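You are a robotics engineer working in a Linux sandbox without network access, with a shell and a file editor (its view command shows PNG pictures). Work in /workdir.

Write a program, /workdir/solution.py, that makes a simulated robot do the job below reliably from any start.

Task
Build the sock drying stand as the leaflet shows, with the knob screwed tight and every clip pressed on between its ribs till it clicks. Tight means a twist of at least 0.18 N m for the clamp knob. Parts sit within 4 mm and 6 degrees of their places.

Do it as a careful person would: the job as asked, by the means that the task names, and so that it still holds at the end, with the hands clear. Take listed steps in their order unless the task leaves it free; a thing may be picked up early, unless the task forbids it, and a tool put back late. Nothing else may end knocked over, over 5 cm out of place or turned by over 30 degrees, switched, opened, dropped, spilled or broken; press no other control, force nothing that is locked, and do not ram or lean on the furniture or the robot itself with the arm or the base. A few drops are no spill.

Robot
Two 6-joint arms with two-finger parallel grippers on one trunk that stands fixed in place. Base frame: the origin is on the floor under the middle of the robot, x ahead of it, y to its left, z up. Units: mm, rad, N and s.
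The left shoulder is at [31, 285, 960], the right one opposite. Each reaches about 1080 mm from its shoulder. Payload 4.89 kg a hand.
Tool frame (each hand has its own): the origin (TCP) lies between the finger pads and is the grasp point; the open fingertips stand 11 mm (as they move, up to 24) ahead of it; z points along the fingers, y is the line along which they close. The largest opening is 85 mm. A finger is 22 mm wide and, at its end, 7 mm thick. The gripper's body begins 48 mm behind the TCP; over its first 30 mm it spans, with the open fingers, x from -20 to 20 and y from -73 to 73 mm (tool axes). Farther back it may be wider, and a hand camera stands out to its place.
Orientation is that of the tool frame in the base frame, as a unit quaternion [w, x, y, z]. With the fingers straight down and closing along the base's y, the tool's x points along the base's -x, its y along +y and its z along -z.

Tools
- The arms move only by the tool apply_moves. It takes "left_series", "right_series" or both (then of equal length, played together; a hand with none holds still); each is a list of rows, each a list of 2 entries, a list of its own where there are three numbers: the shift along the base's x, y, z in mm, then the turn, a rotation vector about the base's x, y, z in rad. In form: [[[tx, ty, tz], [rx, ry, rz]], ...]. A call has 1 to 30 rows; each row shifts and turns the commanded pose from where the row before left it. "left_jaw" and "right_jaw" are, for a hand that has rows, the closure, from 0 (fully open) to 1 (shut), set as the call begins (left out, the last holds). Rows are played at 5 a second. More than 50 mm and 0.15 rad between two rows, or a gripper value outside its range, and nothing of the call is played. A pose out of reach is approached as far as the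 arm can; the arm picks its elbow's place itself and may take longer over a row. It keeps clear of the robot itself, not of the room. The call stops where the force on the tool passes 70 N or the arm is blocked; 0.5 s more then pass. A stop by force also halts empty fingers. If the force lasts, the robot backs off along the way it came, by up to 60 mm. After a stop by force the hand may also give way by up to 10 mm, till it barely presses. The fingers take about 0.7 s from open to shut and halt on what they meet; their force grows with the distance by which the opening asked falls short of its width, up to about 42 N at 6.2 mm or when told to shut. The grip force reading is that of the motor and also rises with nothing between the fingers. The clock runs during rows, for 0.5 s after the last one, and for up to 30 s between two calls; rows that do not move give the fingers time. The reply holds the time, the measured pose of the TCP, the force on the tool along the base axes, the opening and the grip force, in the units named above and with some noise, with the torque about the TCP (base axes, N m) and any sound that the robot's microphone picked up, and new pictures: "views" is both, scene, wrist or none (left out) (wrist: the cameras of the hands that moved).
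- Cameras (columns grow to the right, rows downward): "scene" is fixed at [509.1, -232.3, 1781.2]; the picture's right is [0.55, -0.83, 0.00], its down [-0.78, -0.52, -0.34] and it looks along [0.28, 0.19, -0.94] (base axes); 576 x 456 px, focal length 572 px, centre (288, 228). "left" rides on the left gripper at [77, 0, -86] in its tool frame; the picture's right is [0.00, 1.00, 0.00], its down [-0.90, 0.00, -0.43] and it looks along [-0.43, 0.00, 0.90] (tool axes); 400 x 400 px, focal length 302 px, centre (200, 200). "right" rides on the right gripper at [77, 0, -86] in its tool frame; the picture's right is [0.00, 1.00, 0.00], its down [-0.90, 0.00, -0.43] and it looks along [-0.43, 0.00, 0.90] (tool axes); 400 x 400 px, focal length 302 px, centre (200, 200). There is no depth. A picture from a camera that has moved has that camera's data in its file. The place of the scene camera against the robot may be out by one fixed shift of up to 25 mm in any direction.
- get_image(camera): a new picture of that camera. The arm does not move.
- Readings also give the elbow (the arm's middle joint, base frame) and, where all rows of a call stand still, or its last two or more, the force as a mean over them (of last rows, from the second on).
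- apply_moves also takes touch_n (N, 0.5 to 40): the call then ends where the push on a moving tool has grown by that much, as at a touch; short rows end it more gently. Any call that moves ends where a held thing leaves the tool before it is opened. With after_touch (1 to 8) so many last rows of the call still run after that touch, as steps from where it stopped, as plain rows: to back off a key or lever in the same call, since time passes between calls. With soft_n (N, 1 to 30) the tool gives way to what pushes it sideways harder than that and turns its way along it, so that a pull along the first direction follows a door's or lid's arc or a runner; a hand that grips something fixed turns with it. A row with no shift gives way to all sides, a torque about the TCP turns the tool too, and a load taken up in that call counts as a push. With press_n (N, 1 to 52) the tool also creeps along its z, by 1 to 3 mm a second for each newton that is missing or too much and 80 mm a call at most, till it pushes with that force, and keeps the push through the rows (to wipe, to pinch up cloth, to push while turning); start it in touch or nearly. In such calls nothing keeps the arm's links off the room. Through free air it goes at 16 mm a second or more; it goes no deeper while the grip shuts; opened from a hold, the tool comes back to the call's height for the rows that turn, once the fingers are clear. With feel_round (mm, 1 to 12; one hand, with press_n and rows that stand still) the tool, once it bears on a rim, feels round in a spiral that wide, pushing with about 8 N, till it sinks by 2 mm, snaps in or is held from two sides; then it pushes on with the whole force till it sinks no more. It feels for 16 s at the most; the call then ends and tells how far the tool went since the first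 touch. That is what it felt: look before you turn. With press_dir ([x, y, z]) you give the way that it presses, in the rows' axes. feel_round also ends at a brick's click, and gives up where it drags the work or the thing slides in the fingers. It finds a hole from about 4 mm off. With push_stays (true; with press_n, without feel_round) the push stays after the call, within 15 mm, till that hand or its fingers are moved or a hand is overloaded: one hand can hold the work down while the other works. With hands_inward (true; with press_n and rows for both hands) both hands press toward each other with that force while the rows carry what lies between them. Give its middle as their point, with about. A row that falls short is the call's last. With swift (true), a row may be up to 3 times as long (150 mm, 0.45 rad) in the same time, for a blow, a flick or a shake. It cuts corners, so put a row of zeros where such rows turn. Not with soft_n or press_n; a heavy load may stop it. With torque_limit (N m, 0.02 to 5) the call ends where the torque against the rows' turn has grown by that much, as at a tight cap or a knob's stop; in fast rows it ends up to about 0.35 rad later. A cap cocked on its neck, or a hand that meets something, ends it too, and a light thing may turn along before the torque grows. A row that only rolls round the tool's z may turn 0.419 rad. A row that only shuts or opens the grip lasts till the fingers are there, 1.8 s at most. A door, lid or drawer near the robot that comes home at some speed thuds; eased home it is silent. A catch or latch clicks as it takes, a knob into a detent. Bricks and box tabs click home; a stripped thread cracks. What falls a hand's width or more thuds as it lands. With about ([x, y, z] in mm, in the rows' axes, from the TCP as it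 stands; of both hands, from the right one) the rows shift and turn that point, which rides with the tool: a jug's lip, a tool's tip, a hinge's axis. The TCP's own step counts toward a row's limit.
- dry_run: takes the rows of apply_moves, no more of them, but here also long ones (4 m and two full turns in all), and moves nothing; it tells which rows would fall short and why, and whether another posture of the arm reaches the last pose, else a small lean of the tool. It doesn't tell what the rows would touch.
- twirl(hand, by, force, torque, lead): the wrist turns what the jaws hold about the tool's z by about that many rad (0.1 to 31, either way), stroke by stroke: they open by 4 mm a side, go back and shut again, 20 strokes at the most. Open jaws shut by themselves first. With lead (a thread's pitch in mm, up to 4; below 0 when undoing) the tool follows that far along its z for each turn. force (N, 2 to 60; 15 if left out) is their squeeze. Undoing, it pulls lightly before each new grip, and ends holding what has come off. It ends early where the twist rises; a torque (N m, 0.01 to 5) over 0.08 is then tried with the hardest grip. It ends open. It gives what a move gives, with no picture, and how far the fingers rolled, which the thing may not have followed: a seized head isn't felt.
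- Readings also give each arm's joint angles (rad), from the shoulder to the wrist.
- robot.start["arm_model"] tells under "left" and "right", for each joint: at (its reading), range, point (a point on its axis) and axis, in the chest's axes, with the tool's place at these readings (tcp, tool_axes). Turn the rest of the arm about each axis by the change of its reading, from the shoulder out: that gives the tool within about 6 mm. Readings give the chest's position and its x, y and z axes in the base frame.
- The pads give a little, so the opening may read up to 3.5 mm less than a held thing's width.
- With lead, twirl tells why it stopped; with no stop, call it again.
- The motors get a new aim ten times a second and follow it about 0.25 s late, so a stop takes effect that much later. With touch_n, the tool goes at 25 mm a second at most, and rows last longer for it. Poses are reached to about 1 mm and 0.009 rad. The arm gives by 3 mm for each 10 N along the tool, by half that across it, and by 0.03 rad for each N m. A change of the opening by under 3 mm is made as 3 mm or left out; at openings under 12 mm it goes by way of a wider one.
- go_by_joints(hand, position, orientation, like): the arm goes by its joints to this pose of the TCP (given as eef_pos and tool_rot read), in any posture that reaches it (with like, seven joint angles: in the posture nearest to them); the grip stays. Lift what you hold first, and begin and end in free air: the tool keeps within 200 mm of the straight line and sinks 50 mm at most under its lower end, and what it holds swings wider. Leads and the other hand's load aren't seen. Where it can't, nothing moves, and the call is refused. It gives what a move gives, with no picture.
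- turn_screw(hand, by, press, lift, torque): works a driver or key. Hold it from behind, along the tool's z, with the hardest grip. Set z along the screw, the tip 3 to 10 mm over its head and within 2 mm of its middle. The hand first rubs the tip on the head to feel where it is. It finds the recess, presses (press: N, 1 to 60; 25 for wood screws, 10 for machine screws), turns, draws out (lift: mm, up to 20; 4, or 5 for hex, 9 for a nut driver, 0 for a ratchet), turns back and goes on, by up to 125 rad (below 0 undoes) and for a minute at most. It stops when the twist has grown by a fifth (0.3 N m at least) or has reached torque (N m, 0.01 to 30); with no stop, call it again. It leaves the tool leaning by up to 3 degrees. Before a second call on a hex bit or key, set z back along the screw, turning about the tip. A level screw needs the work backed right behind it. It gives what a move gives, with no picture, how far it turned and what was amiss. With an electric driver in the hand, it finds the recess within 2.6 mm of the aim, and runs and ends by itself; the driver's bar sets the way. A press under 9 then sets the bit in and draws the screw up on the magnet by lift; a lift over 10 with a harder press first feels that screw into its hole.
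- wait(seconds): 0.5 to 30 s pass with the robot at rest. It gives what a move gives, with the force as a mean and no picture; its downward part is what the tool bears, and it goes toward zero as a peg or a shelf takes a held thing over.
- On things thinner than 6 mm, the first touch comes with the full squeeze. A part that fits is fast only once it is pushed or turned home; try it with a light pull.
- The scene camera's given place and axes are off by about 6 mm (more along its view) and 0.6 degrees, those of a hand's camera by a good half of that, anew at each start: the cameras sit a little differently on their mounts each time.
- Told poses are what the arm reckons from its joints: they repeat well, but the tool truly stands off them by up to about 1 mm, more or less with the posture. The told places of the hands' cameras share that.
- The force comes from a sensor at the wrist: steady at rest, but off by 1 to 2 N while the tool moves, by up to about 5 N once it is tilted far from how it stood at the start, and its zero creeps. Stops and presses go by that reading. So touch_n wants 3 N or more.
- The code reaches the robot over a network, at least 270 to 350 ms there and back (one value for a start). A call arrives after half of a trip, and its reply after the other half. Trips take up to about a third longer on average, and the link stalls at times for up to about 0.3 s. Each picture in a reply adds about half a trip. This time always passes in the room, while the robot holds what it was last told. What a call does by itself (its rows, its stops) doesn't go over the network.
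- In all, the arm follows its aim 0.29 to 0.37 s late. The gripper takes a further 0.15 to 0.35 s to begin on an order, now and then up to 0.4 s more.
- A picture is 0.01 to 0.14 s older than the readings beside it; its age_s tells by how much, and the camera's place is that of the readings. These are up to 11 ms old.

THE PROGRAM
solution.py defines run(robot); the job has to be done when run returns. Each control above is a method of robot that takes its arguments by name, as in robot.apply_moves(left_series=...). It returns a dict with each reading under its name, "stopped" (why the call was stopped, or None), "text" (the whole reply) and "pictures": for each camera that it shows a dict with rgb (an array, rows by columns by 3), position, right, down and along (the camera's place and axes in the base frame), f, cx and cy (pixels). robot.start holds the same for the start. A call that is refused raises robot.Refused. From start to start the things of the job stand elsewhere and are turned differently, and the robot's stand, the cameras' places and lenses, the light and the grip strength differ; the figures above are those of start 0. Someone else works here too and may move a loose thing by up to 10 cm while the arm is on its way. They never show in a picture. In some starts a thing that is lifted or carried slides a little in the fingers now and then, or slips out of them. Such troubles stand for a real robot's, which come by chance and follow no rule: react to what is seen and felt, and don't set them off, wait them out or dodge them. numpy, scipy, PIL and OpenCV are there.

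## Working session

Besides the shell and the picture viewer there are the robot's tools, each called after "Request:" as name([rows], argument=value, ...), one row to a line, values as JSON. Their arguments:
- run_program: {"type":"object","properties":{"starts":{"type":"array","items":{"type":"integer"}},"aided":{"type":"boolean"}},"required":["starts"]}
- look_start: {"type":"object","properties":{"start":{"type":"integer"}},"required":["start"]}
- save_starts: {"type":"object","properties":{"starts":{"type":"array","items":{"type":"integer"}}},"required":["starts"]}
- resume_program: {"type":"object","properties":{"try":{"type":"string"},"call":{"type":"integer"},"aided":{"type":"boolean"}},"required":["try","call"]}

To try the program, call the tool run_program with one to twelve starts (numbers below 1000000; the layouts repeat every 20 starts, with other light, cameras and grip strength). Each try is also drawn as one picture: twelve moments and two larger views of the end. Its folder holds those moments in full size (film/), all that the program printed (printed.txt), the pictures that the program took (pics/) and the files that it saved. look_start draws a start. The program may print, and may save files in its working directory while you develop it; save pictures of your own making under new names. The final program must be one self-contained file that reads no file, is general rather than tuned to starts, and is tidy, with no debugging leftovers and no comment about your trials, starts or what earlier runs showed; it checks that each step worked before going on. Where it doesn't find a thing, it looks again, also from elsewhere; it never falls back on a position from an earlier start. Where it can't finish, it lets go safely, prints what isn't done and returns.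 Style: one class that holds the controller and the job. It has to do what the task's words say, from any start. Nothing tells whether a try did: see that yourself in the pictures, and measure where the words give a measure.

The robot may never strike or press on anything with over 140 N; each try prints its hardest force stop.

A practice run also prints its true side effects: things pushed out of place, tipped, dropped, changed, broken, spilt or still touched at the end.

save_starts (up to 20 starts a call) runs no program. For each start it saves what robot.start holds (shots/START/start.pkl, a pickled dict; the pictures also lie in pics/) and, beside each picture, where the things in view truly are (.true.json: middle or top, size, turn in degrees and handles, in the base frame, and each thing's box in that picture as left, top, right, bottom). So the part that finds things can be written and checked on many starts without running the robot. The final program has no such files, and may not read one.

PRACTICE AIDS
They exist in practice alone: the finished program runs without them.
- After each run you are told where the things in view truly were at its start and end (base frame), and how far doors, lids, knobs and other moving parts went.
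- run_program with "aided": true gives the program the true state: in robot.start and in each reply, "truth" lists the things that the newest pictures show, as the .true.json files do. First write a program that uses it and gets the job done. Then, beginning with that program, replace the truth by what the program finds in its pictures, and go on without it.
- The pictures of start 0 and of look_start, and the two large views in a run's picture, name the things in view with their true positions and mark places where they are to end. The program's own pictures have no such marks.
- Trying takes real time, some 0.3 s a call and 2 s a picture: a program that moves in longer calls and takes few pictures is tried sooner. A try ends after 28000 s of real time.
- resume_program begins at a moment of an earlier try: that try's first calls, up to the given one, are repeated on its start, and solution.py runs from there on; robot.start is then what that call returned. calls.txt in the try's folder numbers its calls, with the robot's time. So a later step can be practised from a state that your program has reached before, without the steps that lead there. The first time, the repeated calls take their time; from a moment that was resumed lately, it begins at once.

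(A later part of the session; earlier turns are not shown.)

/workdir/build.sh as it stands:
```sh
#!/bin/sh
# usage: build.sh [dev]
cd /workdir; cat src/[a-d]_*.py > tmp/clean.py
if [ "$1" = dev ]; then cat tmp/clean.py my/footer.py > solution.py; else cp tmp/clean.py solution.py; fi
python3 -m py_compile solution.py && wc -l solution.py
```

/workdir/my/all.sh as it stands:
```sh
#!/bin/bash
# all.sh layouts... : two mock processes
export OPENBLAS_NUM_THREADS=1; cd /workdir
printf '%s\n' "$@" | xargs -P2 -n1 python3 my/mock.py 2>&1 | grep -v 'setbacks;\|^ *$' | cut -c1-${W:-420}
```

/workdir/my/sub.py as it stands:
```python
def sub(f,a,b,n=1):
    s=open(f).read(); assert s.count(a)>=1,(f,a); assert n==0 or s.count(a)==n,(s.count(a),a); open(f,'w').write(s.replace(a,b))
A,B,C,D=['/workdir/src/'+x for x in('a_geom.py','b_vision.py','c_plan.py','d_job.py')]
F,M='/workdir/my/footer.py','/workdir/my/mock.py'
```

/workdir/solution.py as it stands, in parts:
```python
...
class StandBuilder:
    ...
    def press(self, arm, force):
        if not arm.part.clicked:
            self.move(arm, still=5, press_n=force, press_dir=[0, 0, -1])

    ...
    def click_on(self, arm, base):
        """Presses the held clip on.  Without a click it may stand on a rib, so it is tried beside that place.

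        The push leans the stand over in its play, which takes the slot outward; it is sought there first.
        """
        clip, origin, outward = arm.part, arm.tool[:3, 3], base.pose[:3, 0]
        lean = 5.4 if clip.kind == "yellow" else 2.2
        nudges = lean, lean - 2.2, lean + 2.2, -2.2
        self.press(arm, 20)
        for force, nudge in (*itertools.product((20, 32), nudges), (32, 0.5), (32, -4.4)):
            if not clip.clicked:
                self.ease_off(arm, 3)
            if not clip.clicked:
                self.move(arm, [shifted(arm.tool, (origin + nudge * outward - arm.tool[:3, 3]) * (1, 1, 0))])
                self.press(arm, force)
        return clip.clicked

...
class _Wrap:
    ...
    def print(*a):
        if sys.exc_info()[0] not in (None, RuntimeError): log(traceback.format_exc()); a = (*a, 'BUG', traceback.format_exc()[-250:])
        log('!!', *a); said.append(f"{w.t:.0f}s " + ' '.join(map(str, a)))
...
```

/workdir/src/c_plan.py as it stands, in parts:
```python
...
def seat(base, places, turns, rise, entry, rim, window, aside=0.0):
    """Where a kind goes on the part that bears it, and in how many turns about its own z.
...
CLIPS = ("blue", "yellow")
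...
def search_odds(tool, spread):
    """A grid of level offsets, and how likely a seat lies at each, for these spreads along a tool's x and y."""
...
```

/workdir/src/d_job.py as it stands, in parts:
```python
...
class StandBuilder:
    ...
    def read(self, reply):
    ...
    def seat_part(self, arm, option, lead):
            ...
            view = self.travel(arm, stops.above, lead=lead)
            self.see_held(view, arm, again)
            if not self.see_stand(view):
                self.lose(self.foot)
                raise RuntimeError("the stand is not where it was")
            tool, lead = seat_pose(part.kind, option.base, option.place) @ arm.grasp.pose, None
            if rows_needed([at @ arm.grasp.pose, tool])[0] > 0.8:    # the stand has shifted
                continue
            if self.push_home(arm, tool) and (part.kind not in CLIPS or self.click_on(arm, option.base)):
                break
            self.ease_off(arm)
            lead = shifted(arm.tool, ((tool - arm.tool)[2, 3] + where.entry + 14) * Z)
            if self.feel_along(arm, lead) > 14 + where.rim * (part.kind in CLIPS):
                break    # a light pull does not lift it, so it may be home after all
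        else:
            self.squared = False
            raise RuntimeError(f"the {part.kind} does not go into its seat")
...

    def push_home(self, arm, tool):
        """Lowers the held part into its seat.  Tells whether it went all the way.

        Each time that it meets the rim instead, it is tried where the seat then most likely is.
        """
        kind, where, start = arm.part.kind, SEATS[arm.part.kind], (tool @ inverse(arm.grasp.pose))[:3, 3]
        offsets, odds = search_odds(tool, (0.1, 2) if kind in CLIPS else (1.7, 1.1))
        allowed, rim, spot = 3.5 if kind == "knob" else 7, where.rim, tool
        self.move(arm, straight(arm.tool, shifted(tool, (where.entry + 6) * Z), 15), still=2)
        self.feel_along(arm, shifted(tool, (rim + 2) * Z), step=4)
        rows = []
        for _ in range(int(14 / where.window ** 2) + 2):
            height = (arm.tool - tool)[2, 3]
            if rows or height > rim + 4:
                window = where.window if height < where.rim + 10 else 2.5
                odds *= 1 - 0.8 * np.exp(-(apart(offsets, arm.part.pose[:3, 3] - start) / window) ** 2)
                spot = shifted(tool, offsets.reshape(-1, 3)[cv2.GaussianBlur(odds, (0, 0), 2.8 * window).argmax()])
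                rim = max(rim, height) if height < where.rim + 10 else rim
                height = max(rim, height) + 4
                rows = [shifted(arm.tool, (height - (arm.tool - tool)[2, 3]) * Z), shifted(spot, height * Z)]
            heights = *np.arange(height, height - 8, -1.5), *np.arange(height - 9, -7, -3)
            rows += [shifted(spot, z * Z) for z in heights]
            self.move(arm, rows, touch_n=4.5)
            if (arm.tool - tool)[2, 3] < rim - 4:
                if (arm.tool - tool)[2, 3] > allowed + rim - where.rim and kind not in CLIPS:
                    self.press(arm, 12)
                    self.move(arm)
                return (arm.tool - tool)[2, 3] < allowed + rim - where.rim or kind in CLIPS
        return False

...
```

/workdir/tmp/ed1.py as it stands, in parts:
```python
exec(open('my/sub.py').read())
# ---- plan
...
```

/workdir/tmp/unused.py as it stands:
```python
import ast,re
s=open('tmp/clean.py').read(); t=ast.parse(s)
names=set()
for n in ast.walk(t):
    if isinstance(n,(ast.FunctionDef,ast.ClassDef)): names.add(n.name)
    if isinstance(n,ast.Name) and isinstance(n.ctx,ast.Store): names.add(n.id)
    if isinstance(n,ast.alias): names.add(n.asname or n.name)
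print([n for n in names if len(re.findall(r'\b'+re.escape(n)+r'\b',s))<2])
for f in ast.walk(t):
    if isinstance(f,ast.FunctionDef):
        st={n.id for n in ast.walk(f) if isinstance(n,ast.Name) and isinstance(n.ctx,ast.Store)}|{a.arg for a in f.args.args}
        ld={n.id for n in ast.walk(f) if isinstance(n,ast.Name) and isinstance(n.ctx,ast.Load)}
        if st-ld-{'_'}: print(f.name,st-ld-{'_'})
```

```bash
cd /workdir && export OPENBLAS_NUM_THREADS=1 && python - <<'E'
exec(open('my/sub.py').read())
sub(D,'''            if self.push_home(arm, tool) and (part''','''            if self.push_home(arm, tool, again) and (part''')
sub(D,'''    def push_home(self, arm, tool):
        """Lowers the held part into its seat.  Tells whether it went all the way.
''','''    def push_home(self, arm, tool, widely):
        """Lowers the held part into its seat.  Tells whether it went all the way.
''')
sub(D,'''        offsets, odds = search_odds(tool, (0.1, 2) if kind in CLIPS else (1.7, 1.1))
''','''        offsets, odds = search_odds(tool, (0.1, 2) if kind in CLIPS else (2.6, 2.4) if widely else (1.7, 1.1))
''')
E
./build.sh dev && awk 'length>120' src/*.py; P=0.08 timeout 560 my/all.sh 0:3 1:4 2:1 5:2 7:1 12:1 14:2 17:1 2>&1 | cut -c1-220 | tail -24
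```

```text
2154 solution.py
== 1:4: built 15/15 screw 37.8 stops 26 presses 13 sim 831s wall 42s 474s slid; 691s slip yellow; 702s moved yellow 
      691s the yellow slipped out of the hand. 707s the yellow is not where it was.
== 0:3: built 15/15 screw 37.8 stops 32 presses 8 sim 903s wall 54s 181s slid; 594s moved blue; 682s moved blue; 737s slip yellow 
      596s the blue is not where it was. 683s the blue is not where it was. 737s the yellow slipped out of the hand.
== 2:1: built 15/15 screw 37.8 stops 26 presses 28 sim 906s wall 38s 156s slid; 602s slip blue 
      602s the blue slipped out of the hand.
== 5:2: built 15/15 screw 37.8 stops 27 presses 12 sim 769s wall 37s 144s slip arm; 172s slid; 185s moved arm; 315s slid; 591s slip blue 
      144s the arm slipped out of the hand. 188s the arm is not where it was. 591s the blue slipped out of the hand.
== 7:1: built 15/15 screw 37.8 stops 25 presses 90 sim 1231s wall 40s 838s slip yellow 
      838s the yellow slipped out of the hand. 1124s the yellow does not go into its seat.
== 12:1: built 15/15 screw 37.8 stops 23 presses 13 sim 931s wall 46s 119s slip pole 
      119s the pole slipped out of the hand.
== 14:2: built 15/15 screw 37.8 stops 17 presses 12 sim 862s wall 44s 171s moved arm; 294s slip arm; 333s slip arm; 604s moved blue; 622s moved blue; 691s moved yellow 
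      174s the arm is not where it was. 294s the arm slipped out of the hand. 333s the arm slipped out of the hand. 608s the blue is not where it was. 625s the blue is not where it was. 693s the yellow is not where it wa
== 17:1: built 15/15 screw 37.8 stops 17 presses 8 sim 872s wall 44s 313s slip arm 
      313s the arm slipped out of the hand.
```

```bash
cd /workdir && export OPENBLAS_NUM_THREADS=1 && python - <<'E'
exec(open('my/sub.py').read())
sub(D,'''        nudges = lean, lean - 2.2, lean + 2.2, -2.2
        self.press(arm, 20)
        for force, nudge in (*itertools.product((20, 32), nudges), (32, 0.5), (32, -4.4)):
''','''        self.press(arm, 20)
        for force, nudge in itertools.product((20, 32), lean + 2.2 * np.array([0, -1, 1, -2, -3, -4])):
''')
E
./build.sh dev && P=0.08 timeout 560 my/all.sh 7:1 3:1 4:1 9:2 2>&1 | cut -c1-220 | tail -12; ./build.sh; awk 'length>120' solution.py; python tmp/unused.py; grep -n -i "open(\|pickle\|truth\|debug\|TODO\|start [0-9]\|run [0-9]" solution.py; grep -c "^class " solution.py; grep -n "print(" solution.py; python -m pyflakes solution.py 2>&1 | head
```

```text
2153 solution.py
== 3:1: built 15/15 screw 37.8 stops 30 presses 83 sim 1089s wall 33s 1003s slid 
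== 7:1: built 15/15 screw 37.8 stops 23 presses 81 sim 1123s wall 37s 891s slip yellow 
      891s the yellow slipped out of the hand.
== 4:1: built 15/15 screw 37.8 stops 27 presses 15 sim 908s wall 44s 795s slid 
== 9:2: built 15/15 screw 37.8 stops 23 presses 81 sim 1280s wall 47s 348s slip arm 
      348s the arm slipped out of the hand.
2041 solution.py
['run', '__init__']
hold {'angles', 'final', 'cost', 'bite', 'width', 'limit', 'closing', 'toward', 'camera', 'beyond'}
1
2017:            print(f"Setback: {trouble}.")
2037:        print("Not done: " + ", ".join(undone) + "." if undone else "The stand is built.")
python3.13: No module named pyflakes
```

```bash
cd /workdir && grep -n "#" solution.py | grep -v "# ----" | cut -c1-150 | head -70
```

```text
218:# How far a fit may shift (mm) and turn (rad) a thing from where it is thought to be.
277:    glare = ramp(log.max(2), 5.2, 5.4)      # there the colours fade, and the cast with them
278:    burnt = ramp(log[..., 2], 5.47, 5.52)   # there blue and teal look the same
281:    gain = 0.46 / np.clip(table[0] - table[1] + 0.12, 0.28, 0.46)    # in a strong light all colours are paler
310:    tints = np.dstack([log[..., 0] - log[..., 1], log[..., 2] - log[..., 1], log.mean(2)])    # red, blue and light
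378:        shows &= edges.colour != "white"    # the polished pole looks white only where it faces up
484:    if kind == "batten":    # white arms may lie across it
533:    if again and apart(placed(at, shape.middle), spot) > 25:    # the silhouettes hold only near the pixel
609:    if fallen and kind in ("pole", "arm"):    # what has been dropped may lean on something
619:    weight = 3.5 if kind == "arm" else 0    # only the small peg tells an arm's ends apart
627:    if kind == "pole":    # its colours blend where they meet
672:    for k, (thing, view) in enumerate(zip(found, sources)):    # one found later may have passed for a bit of this one
703:SPARE = np.array([0.1, 0.1, 0.28, 0.15, 0.1, 0.15])      # joint travel that a plan leaves for corrections
704:STRETCHED = SPARE * (1, 1, 0.25, 1, 1, 1)                # the same for a part that lies far off
706:FREE = 12.0                # clearance of fast moves
707:ANY_OPENING = (10, 48, 85)    # the empty fingers may open or shut wherever a fast move begins or ends
708:CRUISE = TABLE + 55        # no loose part stands higher than this
898:            needed = min(1, gaps[0] - 1) if load else 1    # a load starts out in touch with what bears it
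913:SWEEPS = [(0, 0, True), (0, 0, False), (0.5, 0, False)] + [    # tilt, its heading from the pull, and if flat side on
915:SLACK = 18.0               # how much wider than a part the fingers open
953:        ground = floor if placed(at, way.bite)[2] > floor else TABLE    # an end may hang down beside a support
983:        across -= flat * 16 * (share - 0.5)    # the flat of a finger also draws what it only half covers
1017:THREAD, PITCH = 7.5, 1.25      # how far the knob goes down the stud once the threads meet, and how far a turn
1028:# The rests in which a part may be set down, each with the number of regrasps that it then still needs.
1031:SITE_HEADING = -13 * DEGREE    # the stand's arms then lie aslant to the reach of both hands
1033:# The height at which a part pivots in its seat, and the play that it has there.
1066:CAMERA = (77, 0, -86)      # where a hand's camera rides, in tool axes
1068:TIGHT = 0.25               # the twist (N m) that the knob is given, with a margin over the 0.18 asked for
1069:STIFFNESS = 1.7            # the push (N) for each mm that the hand is held back from its aim
1070:SWING = 2.8                # how far the wrist rolls to either side in a stroke
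1104:    aside = where.aside * (1 + 2 * max(tool[2, 0], 0))    # the more, the more the camera leans over the part
1120:        self.in_vain, self.shunned = [], []    # poses of hands and parts, and places, that have come to nothing
1125:        for arm in self.arms:    # each arm works with the other one parked
1265:        self.things.append(make_thing("wall", pose((max(self.area[1][1], 520) + 290) * Y)))    # it may stand that near
1267:        self.lose(self.foot)    # its socket's heading shows only from nearer by
1316:            for batten in self.of_kind("batten"):    # it may have been nudged
1341:                    fast = part.clicked or part.kind not in CLIPS    # a clip without a click only rests there
1348:        if thing is self.foot:    # it looks alike in four turns, and what it bears goes with it
1409:            elif len(built) == 1:    # a bare pole hardly shows its heading
1711:        self.in_vain.append(tool)    # unless the part has gone along, and so needs another hook anyway
1767:            if rows_needed([at @ arm.grasp.pose, tool])[0] > 0.8:    # the stand has shifted
1774:                break    # a light pull does not lift it, so it may be home after all
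2001:            self.lose(plan.part)    # it may have been mistaken, so it is looked at afresh
```

```bash
cd /workdir && cp solution.py tmp/final_026.py && rm -rf tmp/src_026 && cp -r src tmp/src_026 && tail -5 solution.py
```

```text
        print("Not done: " + ", ".join(undone) + "." if undone else "The stand is built.")


def run(robot):
    StandBuilder(robot).build()
```

Request:
run_program(starts=[500,501,502,503,504,505,506,507,508,509,510,511])

```text
start 500: the program ran to its end; ended at 881 s after 281 calls; force stops 0; side effects: none; picture: runs/026_start500/film.png
truly, at the start (base frame, mm): stand foot middle [884.0, -57.0, 762.0], turned -145.0 degrees; square pole middle [690.0, 296.0, 753.0], turned 89.0 degrees; arm hub middle [685.0, -123.0, 752.0], turned 87.0 degrees; stand arm middle [799.0, 325.0, 762.0], turned -94.0 degrees; stand arm middle [799.0, 145.0, 746.0], turned 54.0 degrees; stand arm middle [1078.0, 207.0, 746.0], turned 80.0 degrees; stand arm middle [998.0, 355.0, 749.0], turned 81.0 degrees; clamp knob middle [674.0, -350.0, 751.0], turned 107.0 degrees; blue sock clip middle [851.0, -239.0, 766.0], turned -65.0 degrees; blue sock clip middle [747.0, -287.0, 766.0], turned -81.0 degrees; blue sock clip middle [752.0, -365.0, 766.0], turned -68.0 degrees; blue sock clip middle [750.0, -435.0, 748.0], turned -6.0 degrees; yellow sock clip middle [922.0, -276.0, 766.0], turned -92.0 degrees; yellow sock clip middle [956.0, -235.0, 766.0], turned -107.0 degrees; yellow sock clip middle [975.0, -344.0, 766.0], turned -67.0 degrees; yellow sock clip middle [925.0, -413.0, 748.0], turned -178.0 degrees
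truly, at the end (base frame, mm): stand foot middle [729.0, -61.0, 762.0], turned -103.0 degrees; square pole middle [729.0, -61.0, 867.0], turned 167.0 degrees; stand arm middle [649.0, -42.0, 952.0], turned 167.0 degrees; blue sock clip middle [799.0, -77.0, 946.0], turned -13.0 degrees; blue sock clip middle [713.0, -131.0, 946.0], turned -103.0 degrees; yellow sock clip middle [702.0, -186.0, 946.0], turned -102.0 degrees; yellow sock clip middle [757.0, 64.0, 946.0], turned -103.0 degrees; yellow sock clip middle [853.0, -90.0, 946.0], turned -13.0 degrees; yellow sock clip middle [604.0, -32.0, 947.0], turned 167.0 degrees
Setback: the fingers did not get the yellow.
The stand is built.

start 501: the program ran to its end; ended at 784 s after 263 calls; force stops 0; side effects: none; picture: runs/026_start501/film.png
truly, at the start (base frame, mm): stand foot middle [818.0, -15.0, 762.0], turned 49.0 degrees; square pole middle [672.0, 286.0, 753.0], turned 102.0 degrees; arm hub middle [674.0, -211.0, 752.0], turned -136.0 degrees; stand arm middle [1094.0, 392.0, 746.0], turned -113.0 degrees; stand arm middle [844.0, 317.0, 762.0], turned -94.0 degrees; stand arm middle [738.0, 200.0, 746.0], turned -91.0 degrees; stand arm middle [878.0, 221.0, 746.0], turned 13.0 degrees; clamp knob middle [702.0, -377.0, 751.0], turned 156.0 degrees; blue sock clip middle [823.0, -214.0, 766.0], turned -76.0 degrees; blue sock clip middle [798.0, -296.0, 748.0], turned 114.0 degrees; blue sock clip middle [851.0, -410.0, 766.0], turned -75.0 degrees; blue sock clip middle [850.0, -450.0, 766.0], turned -93.0 degrees; yellow sock clip middle [936.0, -203.0, 766.0], turned -116.0 degrees; yellow sock clip middle [959.0, -293.0, 766.0], turned -94.0 degrees; yellow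 sock clip middle [867.0, -356.0, 766.0], turned -90.0 degrees; yellow sock clip middle [973.0, -475.0, 766.0], turned -111.0 degrees
truly, at the end (base frame, mm): stand foot middle [718.0, -45.0, 762.0], turned 77.0 degrees; square pole middle [718.0, -45.0, 867.0], turned 167.0 degrees; arm hub middle [718.0, -45.0, 942.0], turned -103.0 degrees; stand arm middle [638.0, -27.0, 952.0], turned 168.0 degrees; stand arm middle [700.0, -125.0, 952.0], turned -102.0 degrees; stand arm middle [736.0, 35.0, 952.0], turned 78.0 degrees; stand arm middle [797.0, -63.0, 952.0], turned -13.0 degrees; clamp knob middle [718.0, -45.0, 979.0], turned 107.0 degrees; blue sock clip middle [734.0, 25.0, 946.0], turned -102.0 degrees; blue sock clip middle [648.0, -29.0, 946.0], turned 167.0 degrees; blue sock clip middle [788.0, -61.0, 946.0], turned -13.0 degrees; blue sock clip middle [702.0, -115.0, 947.0], turned -102.0 degrees; yellow sock clip middle [746.0, 80.0, 946.0], turned -102.0 degrees; yellow sock clip middle [842.0, -73.0, 946.0], turned 167.0 degrees; yellow sock clip middle [690.0, -170.0, 947.0], turned -102.0 degrees; yellow sock clip middle [593.0, -18.0, 946.0], turned -11.0 degrees
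Setback: the hub is not where it was.
The stand is built.

start 502: the program ran to its end; ended at 761 s after 254 calls; force stops 0; side effects: none; picture: runs/026_start502/film.png
truly, at the start (base frame, mm): stand foot middle [707.0, 79.0, 762.0], turned 70.0 degrees; square pole middle [639.0, 330.0, 753.0], turned 93.0 degrees; arm hub middle [753.0, -93.0, 752.0], turned 43.0 degrees; stand arm middle [901.0, 378.0, 762.0], turned -85.0 degrees; stand arm middle [779.0, 423.0, 746.0], turned -62.0 degrees; stand arm middle [794.0, 287.0, 746.0], turned 16.0 degrees; stand arm middle [914.0, 176.0, 746.0], turned -179.0 degrees; clamp knob middle [694.0, -198.0, 751.0], turned -97.0 degrees; blue sock clip middle [794.0, -187.0, 766.0], turned -112.0 degrees; blue sock clip middle [837.0, -112.0, 766.0], turned -83.0 degrees; blue sock clip middle [799.0, -253.0, 748.0], turned -78.0 degrees; blue sock clip middle [759.0, -367.0, 766.0], turned -64.0 degrees; yellow sock clip middle [918.0, -172.0, 766.0], turned -70.0 degrees; yellow sock clip middle [931.0, -242.0, 766.0], turned -108.0 degrees; yellow sock clip middle [998.0, -240.0, 766.0], turned -122.0 degrees; yellow sock clip middle [952.0, -326.0, 748.0], turned 137.0 degrees
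truly, at the end (base frame, mm): stand foot middle [714.0, -2.0, 762.0], turned 77.0 degrees; square pole middle [714.0, -2.0, 867.0], turned 168.0 degrees; arm hub middle [714.0, -3.0, 942.0], turned 77.0 degrees; stand arm middle [697.0, -83.0, 952.0], turned -102.0 degrees; stand arm middle [732.0, 77.0, 952.0], turned 77.0 degrees; stand arm middle [794.0, -20.0, 952.0], turned -12.0 degrees; stand arm middle [634.0, 15.0, 952.0], turned 168.0 degrees; clamp knob middle [714.0, -2.0, 979.0], turned -118.0 degrees; blue sock clip middle [699.0, -73.0, 946.0], turned -103.0 degrees; blue sock clip middle [644.0, 13.0, 946.0], turned -13.0 degrees; blue sock clip middle [785.0, -18.0, 947.0], turned 168.0 degrees; blue sock clip middle [730.0, 67.0, 946.0], turned -102.0 degrees; yellow sock clip middle [688.0, -128.0, 946.0], turned -103.0 degrees; yellow sock clip middle [742.0, 122.0, 946.0], turned -102.0 degrees; yellow sock clip middle [589.0, 25.0, 946.0], turned -13.0 degrees; yellow sock clip middle [840.0, -30.0, 947.0], turned 167.0 degrees
The stand is built.

start 503: the program ran to its end; ended at 751 s after 254 calls; force stops 0; side effects: none; picture: runs/026_start503/film.png
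truly, at the start (base frame, mm): stand foot middle [851.0, 27.0, 762.0], turned 155.0 degrees; square pole middle [704.0, 412.0, 753.0], turned 98.0 degrees; arm hub middle [852.0, -454.0, 752.0], turned -72.0 degrees; stand arm middle [827.0, 431.0, 762.0], turned -92.0 degrees; stand arm middle [872.0, 430.0, 762.0], turned -92.0 degrees; stand arm middle [973.0, 301.0, 746.0], turned -88.0 degrees; stand arm middle [836.0, 276.0, 746.0], turned 89.0 degrees; clamp knob middle [719.0, -204.0, 751.0], turned -78.0 degrees; blue sock clip middle [814.0, -179.0, 766.0], turned -114.0 degrees; blue sock clip middle [843.0, -232.0, 766.0], turned -123.0 degrees; blue sock clip middle [813.0, -282.0, 766.0], turned -110.0 degrees; blue sock clip middle [908.0, -284.0, 766.0], turned -86.0 degrees; yellow sock clip middle [892.0, -160.0, 766.0], turned -118.0 degrees; yellow sock clip middle [970.0, -216.0, 748.0], turned 112.0 degrees; yellow sock clip middle [1027.0, -306.0, 766.0], turned -56.0 degrees; yellow sock clip middle [913.0, -349.0, 766.0], turned -122.0 degrees
truly, at the end (base frame, mm): stand foot middle [760.0, -2.0, 762.0], turned 167.0 degrees; square pole middle [760.0, -2.0, 867.0], turned 167.0 degrees; arm hub middle [760.0, -2.0, 942.0], turned -14.0 degrees; stand arm middle [780.0, 78.0, 952.0], turned 77.0 degrees; stand arm middle [741.0, -82.0, 952.0], turned -103.0 degrees; stand arm middle [839.0, -22.0, 952.0], turned -14.0 degrees; stand arm middle [681.0, 18.0, 952.0], turned 166.0 degrees; clamp knob middle [760.0, -2.0, 979.0], turned -32.0 degrees; blue sock clip middle [777.0, 68.0, 947.0], turned -103.0 degrees; blue sock clip middle [830.0, -20.0, 946.0], turned -13.0 degrees; blue sock clip middle [743.0, -72.0, 946.0], turned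 -104.0 degrees; blue sock clip middle [690.0, 15.0, 946.0], turned -14.0 degrees; yellow sock clip middle [731.0, -127.0, 946.0], turned -104.0 degrees; yellow sock clip middle [884.0, -33.0, 946.0], turned 166.0 degrees; yellow sock clip middle [636.0, 29.0, 946.0], turned -15.0 degrees; yellow sock clip middle [790.0, 123.0, 947.0], turned -104.0 degrees
Setback: the pole slipped out of the hand.
The stand is built.

start 504: the program ran to its end; ended at 943 s after 288 calls; force stops 0; side effects: none; picture: runs/026_start504/film.png
truly, at the start (base frame, mm): stand foot middle [849.0, 9.0, 762.0], turned -6.0 degrees; square pole middle [713.0, 384.0, 753.0], turned 92.0 degrees; arm hub middle [719.0, -377.0, 752.0], turned 47.0 degrees; stand arm middle [653.0, 408.0, 746.0], turned -95.0 degrees; stand arm middle [819.0, 421.0, 762.0], turned -92.0 degrees; stand arm middle [881.0, 196.0, 746.0], turned 163.0 degrees; stand arm middle [1103.0, 346.0, 746.0], turned -100.0 degrees; clamp knob middle [730.0, -180.0, 751.0], turned 154.0 degrees; blue sock clip middle [850.0, -153.0, 748.0], turned 39.0 degrees; blue sock clip middle [808.0, -241.0, 748.0], turned -174.0 degrees; blue sock clip middle [816.0, -294.0, 766.0], turned -95.0 degrees; blue sock clip middle [911.0, -307.0, 766.0], turned -85.0 degrees; yellow sock clip middle [938.0, -140.0, 766.0], turned -117.0 degrees; yellow sock clip middle [947.0, -227.0, 748.0], turned 18.0 degrees; yellow sock clip middle [995.0, -331.0, 748.0], turned 125.0 degrees; yellow sock clip middle [888.0, -390.0, 766.0], turned -75.0 degrees
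truly, at the end (base frame, mm): stand foot middle [721.0, -45.0, 762.0], turned -13.0 degrees; square pole middle [721.0, -45.0, 867.0], turned 167.0 degrees; arm hub middle [721.0, -46.0, 942.0], turned 77.0 degrees; stand arm middle [800.0, -64.0, 952.0], turned -13.0 degrees; stand arm middle [704.0, -126.0, 952.0], turned -101.0 degrees; stand arm middle [738.0, 34.0, 952.0], turned 78.0 degrees; stand arm middle [641.0, -28.0, 952.0], turned 168.0 degrees; clamp knob middle [721.0, -46.0, 979.0], turned 128.0 degrees; blue sock clip middle [736.0, 24.0, 946.0], turned -102.0 degrees; blue sock clip middle [791.0, -62.0, 946.0], turned 166.0 degrees; blue sock clip middle [705.0, -116.0, 947.0], turned -102.0 degrees; blue sock clip middle [650.0, -30.0, 946.0], turned -12.0 degrees; yellow sock clip middle [845.0, -74.0, 946.0], turned 167.0 degrees; yellow sock clip middle [694.0, -171.0, 946.0], turned -102.0 degrees; yellow sock clip middle [748.0, 79.0, 946.0], turned -103.0 degrees; yellow sock clip middle [596.0, -18.0, 946.0], turned -12.0 degrees
The stand is built.

start 505: the program ran to its end; ended at 806 s after 247 calls; force stops 0; side effects: none; picture: runs/026_start505/film.png
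truly, at the start (base frame, mm): stand foot middle [820.0, -38.0, 762.0], turned 180.0 degrees; square pole middle [691.0, 315.0, 753.0], turned 86.0 degrees; arm hub middle [696.0, -306.0, 752.0], turned 121.0 degrees; stand arm middle [629.0, 255.0, 746.0], turned 91.0 degrees; stand arm middle [866.0, 329.0, 762.0], turned -102.0 degrees; stand arm middle [780.0, 172.0, 746.0], turned -64.0 degrees; stand arm middle [963.0, 164.0, 746.0], turned -174.0 degrees; clamp knob middle [703.0, -440.0, 751.0], turned -116.0 degrees; blue sock clip middle [825.0, -182.0, 766.0], turned -103.0 degrees; blue sock clip middle [810.0, -325.0, 748.0], turned -156.0 degrees; blue sock clip middle [919.0, -349.0, 766.0], turned -82.0 degrees; blue sock clip middle [808.0, -469.0, 766.0], turned -66.0 degrees; yellow sock clip middle [940.0, -280.0, 766.0], turned -125.0 degrees; yellow sock clip middle [1005.0, -288.0, 766.0], turned -108.0 degrees; yellow sock clip middle [957.0, -412.0, 766.0], turned -108.0 degrees; yellow sock clip middle [804.0, -407.0, 766.0], turned -121.0 degrees
truly, at the end (base frame, mm): stand foot middle [722.0, -46.0, 762.0], turned 167.0 degrees; square pole middle [722.0, -46.0, 867.0], turned 167.0 degrees; arm hub middle [722.0, -46.0, 942.0], turned 166.0 degrees; stand arm middle [741.0, 34.0, 952.0], turned 77.0 degrees; stand arm middle [702.0, -126.0, 952.0], turned -104.0 degrees; stand arm middle [643.0, -26.0, 952.0], turned 166.0 degrees; stand arm middle [801.0, -66.0, 952.0], turned -14.0 degrees; clamp knob middle [722.0, -46.0, 979.0], turned -65.0 degrees; blue sock clip middle [652.0, -28.0, 946.0], turned -15.0 degrees; blue sock clip middle [704.0, -116.0, 946.0], turned 76.0 degrees; blue sock clip middle [739.0, 25.0,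 947.0], turned -103.0 degrees; blue sock clip middle [792.0, -63.0, 946.0], turned -14.0 degrees; yellow sock clip middle [752.0, 79.0, 947.0], turned -103.0 degrees; yellow sock clip middle [846.0, -77.0, 946.0], turned 165.0 degrees; yellow sock clip middle [598.0, -15.0, 946.0], turned 166.0 degrees; yellow sock clip middle [691.0, -170.0, 946.0], turned -103.0 degrees
Setback: the arm slipped out of the hand.
Setback: the arm slipped out of the hand.
The stand is built.

start 506: the program ran to its end; ended at 854 s after 273 calls; force stops 0; side effects: none; picture: runs/026_start506/film.png
truly, at the start (base frame, mm): stand foot middle [742.0, 38.0, 762.0], turned -24.0 degrees; square pole middle [700.0, 381.0, 753.0], turned 90.0 degrees; arm hub middle [936.0, -94.0, 752.0], turned -163.0 degrees; stand arm middle [647.0, 335.0, 746.0], turned -96.0 degrees; stand arm middle [917.0, 277.0, 746.0], turned -93.0 degrees; stand arm middle [855.0, 390.0, 762.0], turned -77.0 degrees; stand arm middle [899.0, 400.0, 762.0], turned -77.0 degrees; clamp knob middle [756.0, -268.0, 751.0], turned -71.0 degrees; blue sock clip middle [781.0, -164.0, 766.0], turned -89.0 degrees; blue sock clip middle [855.0, -220.0, 766.0], turned -96.0 degrees; blue sock clip middle [842.0, -283.0, 748.0], turned 150.0 degrees; blue sock clip middle [805.0, -402.0, 748.0], turned 49.0 degrees; yellow sock clip middle [935.0, -160.0, 766.0], turned -99.0 degrees; yellow sock clip middle [950.0, -234.0, 748.0], turned -161.0 degrees; yellow sock clip middle [918.0, -309.0, 766.0], turned -86.0 degrees; yellow sock clip middle [1040.0, -358.0, 766.0], turned -125.0 degrees
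truly, at the end (base frame, mm): stand foot middle [713.0, -61.0, 762.0], turned -13.0 degrees; square pole middle [713.0, -61.0, 867.0], turned 167.0 degrees; arm hub middle [713.0, -61.0, 942.0], turned 166.0 degrees; stand arm middle [634.0, -41.0, 952.0], turned 166.0 degrees; stand arm middle [793.0, -81.0, 952.0], turned -14.0 degrees; stand arm middle [693.0, -141.0, 952.0], turned -104.0 degrees; stand arm middle [733.0, 18.0, 952.0], turned 76.0 degrees; clamp knob middle [713.0, -61.0, 979.0], turned -117.0 degrees; blue sock clip middle [695.0, -131.0, 946.0], turned -105.0 degrees; blue sock clip middle [731.0, 9.0, 946.0], turned -104.0 degrees; blue sock clip middle [643.0, -43.0, 946.0], turned 166.0 degrees; blue sock clip middle [783.0, -79.0, 947.0], turned 166.0 degrees; yellow sock clip middle [589.0, -30.0, 946.0], turned -14.0 degrees; yellow sock clip middle [744.0, 63.0, 946.0], turned -104.0 degrees; yellow sock clip middle [681.0, -185.0, 946.0], turned -105.0 degrees; yellow sock clip middle [838.0, -92.0, 947.0], turned 166.0 degrees
Setback: the fingers did not get the blue.
Setback: the blue slipped out of the hand.
Setback: the yellow slipped out of the hand.
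The stand is built.

start 507: the program ran to its end; ended at 827 s after 278 calls; force stops 0; side effects: none; picture: runs/026_start507/film.png
truly, at the start (base frame, mm): stand foot middle [876.0, 112.0, 762.0], turned -166.0 degrees; square pole middle [649.0, 337.0, 753.0], turned 81.0 degrees; arm hub middle [687.0, -407.0, 752.0], turned 76.0 degrees; stand arm middle [783.0, 293.0, 746.0], turned 38.0 degrees; stand arm middle [816.0, 434.0, 762.0], turned -102.0 degrees; stand arm middle [1033.0, 247.0, 746.0], turned 75.0 degrees; stand arm middle [904.0, 415.0, 762.0], turned -102.0 degrees; clamp knob middle [763.0, -249.0, 751.0], turned -118.0 degrees; blue sock clip middle [759.0, -174.0, 766.0], turned -122.0 degrees; blue sock clip middle [841.0, -236.0, 766.0], turned -99.0 degrees; blue sock clip middle [751.0, -323.0, 766.0], turned -68.0 degrees; blue sock clip middle [821.0, -332.0, 766.0], turned -67.0 degrees; yellow sock clip middle [855.0, -140.0, 748.0], turned 111.0 degrees; yellow sock clip middle [920.0, -200.0, 766.0], turned -85.0 degrees; yellow sock clip middle [979.0, -238.0, 766.0], turned -82.0 degrees; yellow sock clip middle [1001.0, -359.0, 766.0], turned -84.0 degrees
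truly, at the end (base frame, mm): stand foot middle [717.0, -38.0, 762.0], turned 167.0 degrees; square pole middle [717.0, -38.0, 867.0], turned 167.0 degrees; arm hub middle [717.0, -38.0, 942.0], turned 76.0 degrees; stand arm middle [796.0, -58.0, 952.0], turned -14.0 degrees; stand arm middle [736.0, 41.0, 952.0], turned 77.0 degrees; stand arm middle [637.0, -19.0, 952.0], turned 167.0 degrees; stand arm middle [697.0, -118.0, 952.0], turned -104.0 degrees; clamp knob middle [717.0, -38.0, 979.0], turned -72.0 degrees; blue sock clip middle [787.0, -56.0, 946.0], turned 166.0 degrees; blue sock clip middle [700.0, -108.0, 946.0], turned -105.0 degrees; blue sock clip middle [734.0, 31.0, 946.0], turned -102.0 degrees; blue sock clip middle [647.0, -21.0, 947.0], turned -13.0 degrees; yellow sock clip middle [746.0, 86.0, 946.0], turned -103.0 degrees; yellow sock clip middle [686.0, -163.0, 946.0], turned -103.0 degrees; yellow sock clip middle [592.0, -8.0, 947.0], turned -13.0 degrees; yellow sock clip middle [841.0, -70.0, 946.0], turned -14.0 degrees
The stand is built.

start 508: the program ran to its end; ended at 1023 s after 327 calls; force stops 0; side effects: none; picture: runs/026_start508/film.png
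truly, at the start (base frame, mm): stand foot middle [906.0, -99.0, 762.0], turned -89.0 degrees; square pole middle [675.0, 276.0, 753.0], turned 77.0 degrees; arm hub middle [710.0, -150.0, 752.0], turned -79.0 degrees; stand arm middle [851.0, 47.0, 746.0], turned 164.0 degrees; stand arm middle [1005.0, 227.0, 746.0], turned -60.0 degrees; stand arm middle [862.0, 257.0, 762.0], turned -110.0 degrees; stand arm middle [839.0, 420.0, 746.0], turned -60.0 degrees; clamp knob middle [680.0, -434.0, 751.0], turned -54.0 degrees; blue sock clip middle [813.0, -244.0, 766.0], turned -79.0 degrees; blue sock clip middle [763.0, -296.0, 766.0], turned -83.0 degrees; blue sock clip middle [821.0, -380.0, 766.0], turned -81.0 degrees; blue sock clip middle [949.0, -339.0, 766.0], turned -110.0 degrees; yellow sock clip middle [963.0, -238.0, 766.0], turned -87.0 degrees; yellow sock clip middle [905.0, -290.0, 766.0], turned -76.0 degrees; yellow sock clip middle [1043.0, -367.0, 766.0], turned -93.0 degrees; yellow sock clip middle [907.0, -479.0, 766.0], turned -77.0 degrees
truly, at the end (base frame, mm): stand foot middle [714.0, -63.0, 762.0], turned -103.0 degrees; square pole middle [714.0, -63.0, 867.0], turned 167.0 degrees; arm hub middle [713.0, -63.0, 942.0], turned -15.0 degrees; stand arm middle [736.0, 16.0, 952.0], turned 74.0 degrees; stand arm middle [635.0, -40.0, 952.0], turned 164.0 degrees; stand arm middle [692.0, -141.0, 952.0], turned -105.0 degrees; stand arm middle [793.0, -84.0, 952.0], turned -15.0 degrees; clamp knob middle [714.0, -63.0, 979.0], turned -22.0 degrees; blue sock clip middle [783.0, -82.0, 947.0], turned -15.0 degrees; blue sock clip middle [644.0, -43.0, 946.0], turned -16.0 degrees; blue sock clip middle [733.0, 7.0, 946.0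], turned 75.0 degrees; blue sock clip middle [695.0, -132.0, 946.0], turned -105.0 degrees; yellow sock clip middle [680.0, -186.0, 946.0], turned -106.0 degrees; yellow sock clip middle [748.0, 61.0, 946.0], turned -106.0 degrees; yellow sock clip middle [591.0, -28.0, 946.0], turned 164.0 degrees; yellow sock clip middle [838.0, -96.0, 947.0], turned 165.0 degrees
Setback: the arm slipped out of the hand.
Setback: the blue slipped out of the hand.
Setback: the yellow slipped out of the hand.
The stand is built.

start 509: the program ran to its end; ended at 1025 s after 331 calls; force stops 0; side effects: none; picture: runs/026_start509/film.png
truly, at the start (base frame, mm): stand foot middle [902.0, 94.0, 762.0], turned 179.0 degrees; square pole middle [736.0, 171.0, 753.0], turned 34.0 degrees; arm hub middle [723.0, 21.0, 752.0], turned 39.0 degrees; stand arm middle [716.0, 362.0, 746.0], turned -19.0 degrees; stand arm middle [712.0, 580.0, 746.0], turned 10.0 degrees; stand arm middle [889.0, 317.0, 746.0], turned 63.0 degrees; stand arm middle [940.0, 352.0, 746.0], turned 73.0 degrees; clamp knob middle [746.0, -160.0, 751.0], turned -92.0 degrees; blue sock clip middle [804.0, -67.0, 748.0], turned 177.0 degrees; blue sock clip middle [835.0, -127.0, 766.0], turned -90.0 degrees; blue sock clip middle [823.0, -192.0, 748.0], turned -92.0 degrees; blue sock clip middle [745.0, -273.0, 766.0], turned -96.0 degrees; yellow sock clip middle [929.0, -36.0, 766.0], turned -71.0 degrees; yellow sock clip middle [974.0, -115.0, 748.0], turned -13.0 degrees; yellow sock clip middle [959.0, -194.0, 766.0], turned -85.0 degrees; yellow sock clip middle [924.0, -279.0, 766.0], turned -108.0 degrees
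truly, at the end (base frame, mm): stand foot middle [721.0, -37.0, 762.0], turned 167.0 degrees; square pole middle [721.0, -37.0, 867.0], turned 78.0 degrees; arm hub middle [721.0, -37.0, 942.0], turned 77.0 degrees; stand arm middle [738.0, 43.0, 952.0], turned 79.0 degrees; stand arm middle [704.0, -117.0, 952.0], turned -101.0 degrees; stand arm middle [641.0, -20.0, 952.0], turned 169.0 degrees; stand arm middle [801.0, -54.0, 952.0], turned -12.0 degrees; clamp knob middle [721.0, -37.0, 979.0], turned -26.0 degrees; blue sock clip middle [650.0, -22.0, 946.0], turned 169.0 degrees; blue sock clip middle [791.0, -52.0, 947.0], turned 168.0 degrees; blue sock clip middle [706.0, -107.0, 946.0], turned -103.0 degrees; blue sock clip middle [736.0, 33.0, 946.0], turned -101.0 degrees; yellow sock clip middle [595.0, -12.0, 946.0], turned -12.0 degrees; yellow sock clip middle [846.0, -64.0, 947.0], turned 167.0 degrees; yellow sock clip middle [747.0, 88.0, 946.0], turned -101.0 degrees; yellow sock clip middle [695.0, -162.0, 946.0], turned -101.0 degrees
Setback: the blue is not where it was.
The stand is built.

start 510: the program ran to its end; ended at 929 s after 294 calls; force stops 0; side effects: none; picture: runs/026_start510/film.png
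truly, at the start (base frame, mm): stand foot middle [727.0, 19.0, 762.0], turned 33.0 degrees; square pole middle [674.0, 411.0, 753.0], turned 81.0 degrees; arm hub middle [671.0, -293.0, 752.0], turned -123.0 degrees; stand arm middle [654.0, 212.0, 746.0], turned 116.0 degrees; stand arm middle [924.0, 120.0, 746.0], turned 45.0 degrees; stand arm middle [872.0, 243.0, 746.0], turned -168.0 degrees; stand arm middle [921.0, 429.0, 762.0], turned -83.0 degrees; clamp knob middle [765.0, -327.0, 751.0], turned -163.0 degrees; blue sock clip middle [714.0, -172.0, 748.0], turned -175.0 degrees; blue sock clip middle [809.0, -222.0, 748.0], turned 130.0 degrees; blue sock clip middle [839.0, -303.0, 766.0], turned -90.0 degrees; blue sock clip middle [842.0, -372.0, 766.0], turned -66.0 degrees; yellow sock clip middle [964.0, -99.0, 748.0], turned -149.0 degrees; yellow sock clip middle [911.0, -182.0, 766.0], turned -61.0 degrees; yellow sock clip middle [1004.0, -302.0, 748.0], turned 140.0 degrees; yellow sock clip middle [897.0, -264.0, 766.0], turned -75.0 degrees
truly, at the end (base frame, mm): stand foot middle [717.0, -39.0, 762.0], turned 77.0 degrees; square pole middle [716.0, -39.0, 867.0], turned 167.0 degrees; arm hub middle [716.0, -39.0, 942.0], turned -103.0 degrees; stand arm middle [735.0, 40.0, 952.0], turned 77.0 degrees; stand arm middle [796.0, -58.0, 952.0], turned -13.0 degrees; stand arm middle [637.0, -21.0, 952.0], turned 167.0 degrees; stand arm middle [699.0, -119.0, 952.0], turned -102.0 degrees; clamp knob middle [716.0, -39.0, 979.0], turned -116.0 degrees; blue sock clip middle [787.0, -56.0, 947.0], turned 167.0 degrees; blue sock clip middle [646.0, -23.0, 947.0], turned 167.0 degrees; blue sock clip middle [701.0, -110.0, 946.0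], turned -102.0 degrees; blue sock clip middle [733.0, 31.0, 946.0], turned -102.0 degrees; yellow sock clip middle [592.0, -11.0, 947.0], turned 167.0 degrees; yellow sock clip middle [745.0, 85.0, 946.0], turned -102.0 degrees; yellow sock clip middle [842.0, -68.0, 946.0], turned 167.0 degrees; yellow sock clip middle [689.0, -165.0, 946.0], turned -102.0 degrees
The stand is built.

start 511: the program ran to its end; ended at 805 s after 258 calls; force stops 0; side effects: none; picture: runs/026_start511/film.png
truly, at the start (base frame, mm): stand foot middle [740.0, -69.0, 762.0], turned 168.0 degrees; square pole middle [667.0, 230.0, 753.0], turned 88.0 degrees; arm hub middle [690.0, -265.0, 752.0], turned -22.0 degrees; stand arm middle [725.0, 125.0, 746.0], turned 85.0 degrees; stand arm middle [842.0, 112.0, 746.0], turned -40.0 degrees; stand arm middle [994.0, 189.0, 746.0], turned 81.0 degrees; stand arm middle [989.0, 352.0, 746.0], turned 179.0 degrees; clamp knob middle [698.0, -387.0, 751.0], turned -126.0 degrees; blue sock clip middle [952.0, -175.0, 748.0], turned -138.0 degrees; blue sock clip middle [768.0, -320.0, 766.0], turned -100.0 degrees; blue sock clip middle [785.0, -374.0, 748.0], turned 91.0 degrees; blue sock clip middle [805.0, -490.0, 766.0], turned -71.0 degrees; yellow sock clip middle [816.0, -261.0, 766.0], turned -62.0 degrees; yellow sock clip middle [915.0, -259.0, 766.0], turned -61.0 degrees; yellow sock clip middle [929.0, -393.0, 766.0], turned -120.0 degrees; yellow sock clip middle [947.0, -327.0, 766.0], turned -55.0 degrees
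truly, at the end (base frame, mm): stand foot middle [723.0, -56.0, 762.0], turned 167.0 degrees; square pole middle [723.0, -56.0, 867.0], turned 167.0 degrees; arm hub middle [723.0, -56.0, 942.0], turned -13.0 degrees; stand arm middle [803.0, -75.0, 952.0], turned -13.0 degrees; stand arm middle [644.0, -37.0, 952.0], turned 167.0 degrees; stand arm middle [705.0, -136.0, 952.0], turned -103.0 degrees; stand arm middle [742.0, 24.0, 952.0], turned 77.0 degrees; clamp knob middle [723.0, -56.0, 979.0], turned -162.0 degrees; blue sock clip middle [793.0, -73.0, 946.0], turned 166.0 degrees; blue sock clip middle [707.0, -127.0, 946.0], turned -104.0 degrees; blue sock clip middle [654.0, -39.0, 946.0], turned 166.0 degrees; blue sock clip middle [740.0, 14.0, 947.0], turned -102.0 degrees; yellow sock clip middle [599.0, -26.0, 946.0], turned -13.0 degrees; yellow sock clip middle [695.0, -181.0, 946.0], turned -103.0 degrees; yellow sock clip middle [752.0, 69.0, 947.0], turned -103.0 degrees; yellow sock clip middle [848.0, -86.0, 946.0], turned -14.0 degrees
The stand is built.
```

```bash
cd /workdir && cmp solution.py tmp/final_026.py && ls runs/026_start500 runs/026_start500/film | head -40 && cat > tmp/m026.py <<'E'
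import numpy as np
# start: foot xy, foot yaw, hub xy, hub yaw, [(arm xy, yaw)], yellow xy, blue xy   (copied from the run's reply)
D={
500:((729,-61),-103,[(702,-186),(757,64),(853,-90),(604,-32)]),
501:((718,-45),77,[(746,80),(842,-73),(690,-170),(593,-18)]),
502:((714,-2),77,[(688,-128),(742,122),(589,25),(840,-30)]),
503:((760,-2),167,[(731,-127),(884,-33),(636,29),(790,123)]),
504:((721,-45),-13,[(845,-74),(694,-171),(748,79),(596,-18)]),
505:((722,-46),167,[(752,79),(846,-77),(598,-15),(691,-170)]),
506:((713,-61),-13,[(589,-30),(744,63),(681,-185),(838,-92)]),
507:((717,-38),167,[(746,86),(686,-163),(592,-8),(841,-70)]),
508:((714,-63),-103,[(680,-186),(748,61),(591,-28),(838,-96)]),
509:((721,-37),167,[(595,-12),(846,-64),(747,88),(695,-162)]),
510:((717,-39),77,[(592,-11),(745,85),(842,-68),(689,-165)]),
511:((723,-56),167,[(599,-26),(695,-181),(752,69),(848,-86)])}
w=lambda a:(a+45)%90-45
for s,(f,y,Y) in D.items():
    v=np.subtract(Y,f); r=np.hypot(*v.T); t=128.2*np.radians(w(np.degrees(np.arctan2(v[:,1],v[:,0]))-y))
    print(s,'radius',r.round(1),'sideways from the foot axes',t.round(1))
E
python tmp/m026.py
```

```text
runs/026_start500:
calls.txt
film
film.png
pics
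printed.txt
solution.py

runs/026_start500/film:
00_0s.png
01_33s.png
02_76s.png
03_109s.png
04_142s.png
05_205s.png
06_267s.png
07_377s.png
08_470s.png
09_585s.png
10_804s.png
11_881s.png
500 radius [127.9 128.1 127.3 128.3] sideways from the foot axes [ 1.8  0.8 -0.4 -0.1]
501 radius [128.1 127.1 128.1 127.9] sideways from the foot axes [0.8 0.6 0.8 1.8]
502 radius [128.7 127.1 127.9 129.1] sideways from the foot axes [3.  0.6 1.8 1.1]
503 radius [128.3 127.8 127.8 128.5] sideways from the foot axes [-0.1 -2.3 -2.3 -1.1]
504 radius [127.3 128.9 126.9 127.9] sideways from the foot axes [-0.4  2.   1.6  1.8]
505 radius [128.5 127.8 127.8 127.8] sideways from the foot axes [-1.1 -2.3 -2.3 -2.3]
506 radius [127.8 127.8 128.1 128.8] sideways from the foot axes [-2.3 -2.3 -3.3 -2.1]
507 radius [127.3 128.8 128.5 128.1] sideways from the foot axes [-0.4 -2.1 -1.1 -3.3]
508 radius [127.6 128.6 127.9 128.3] sideways from the foot axes [-5.5 -5.2 -6.5 -4.3]
509 radius [128.5 127.9 127.7 127.7] sideways from the foot axes [4.  1.8 2.8 2.8]
510 radius [128.1 127.1 128.3 129.1] sideways from the foot axes [ 0.8  0.6 -0.1  1.1]
511 radius [127.6 128.1 128.3 128.5] sideways from the foot axes [-1.3  0.8 -0.1 -1.1]
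```

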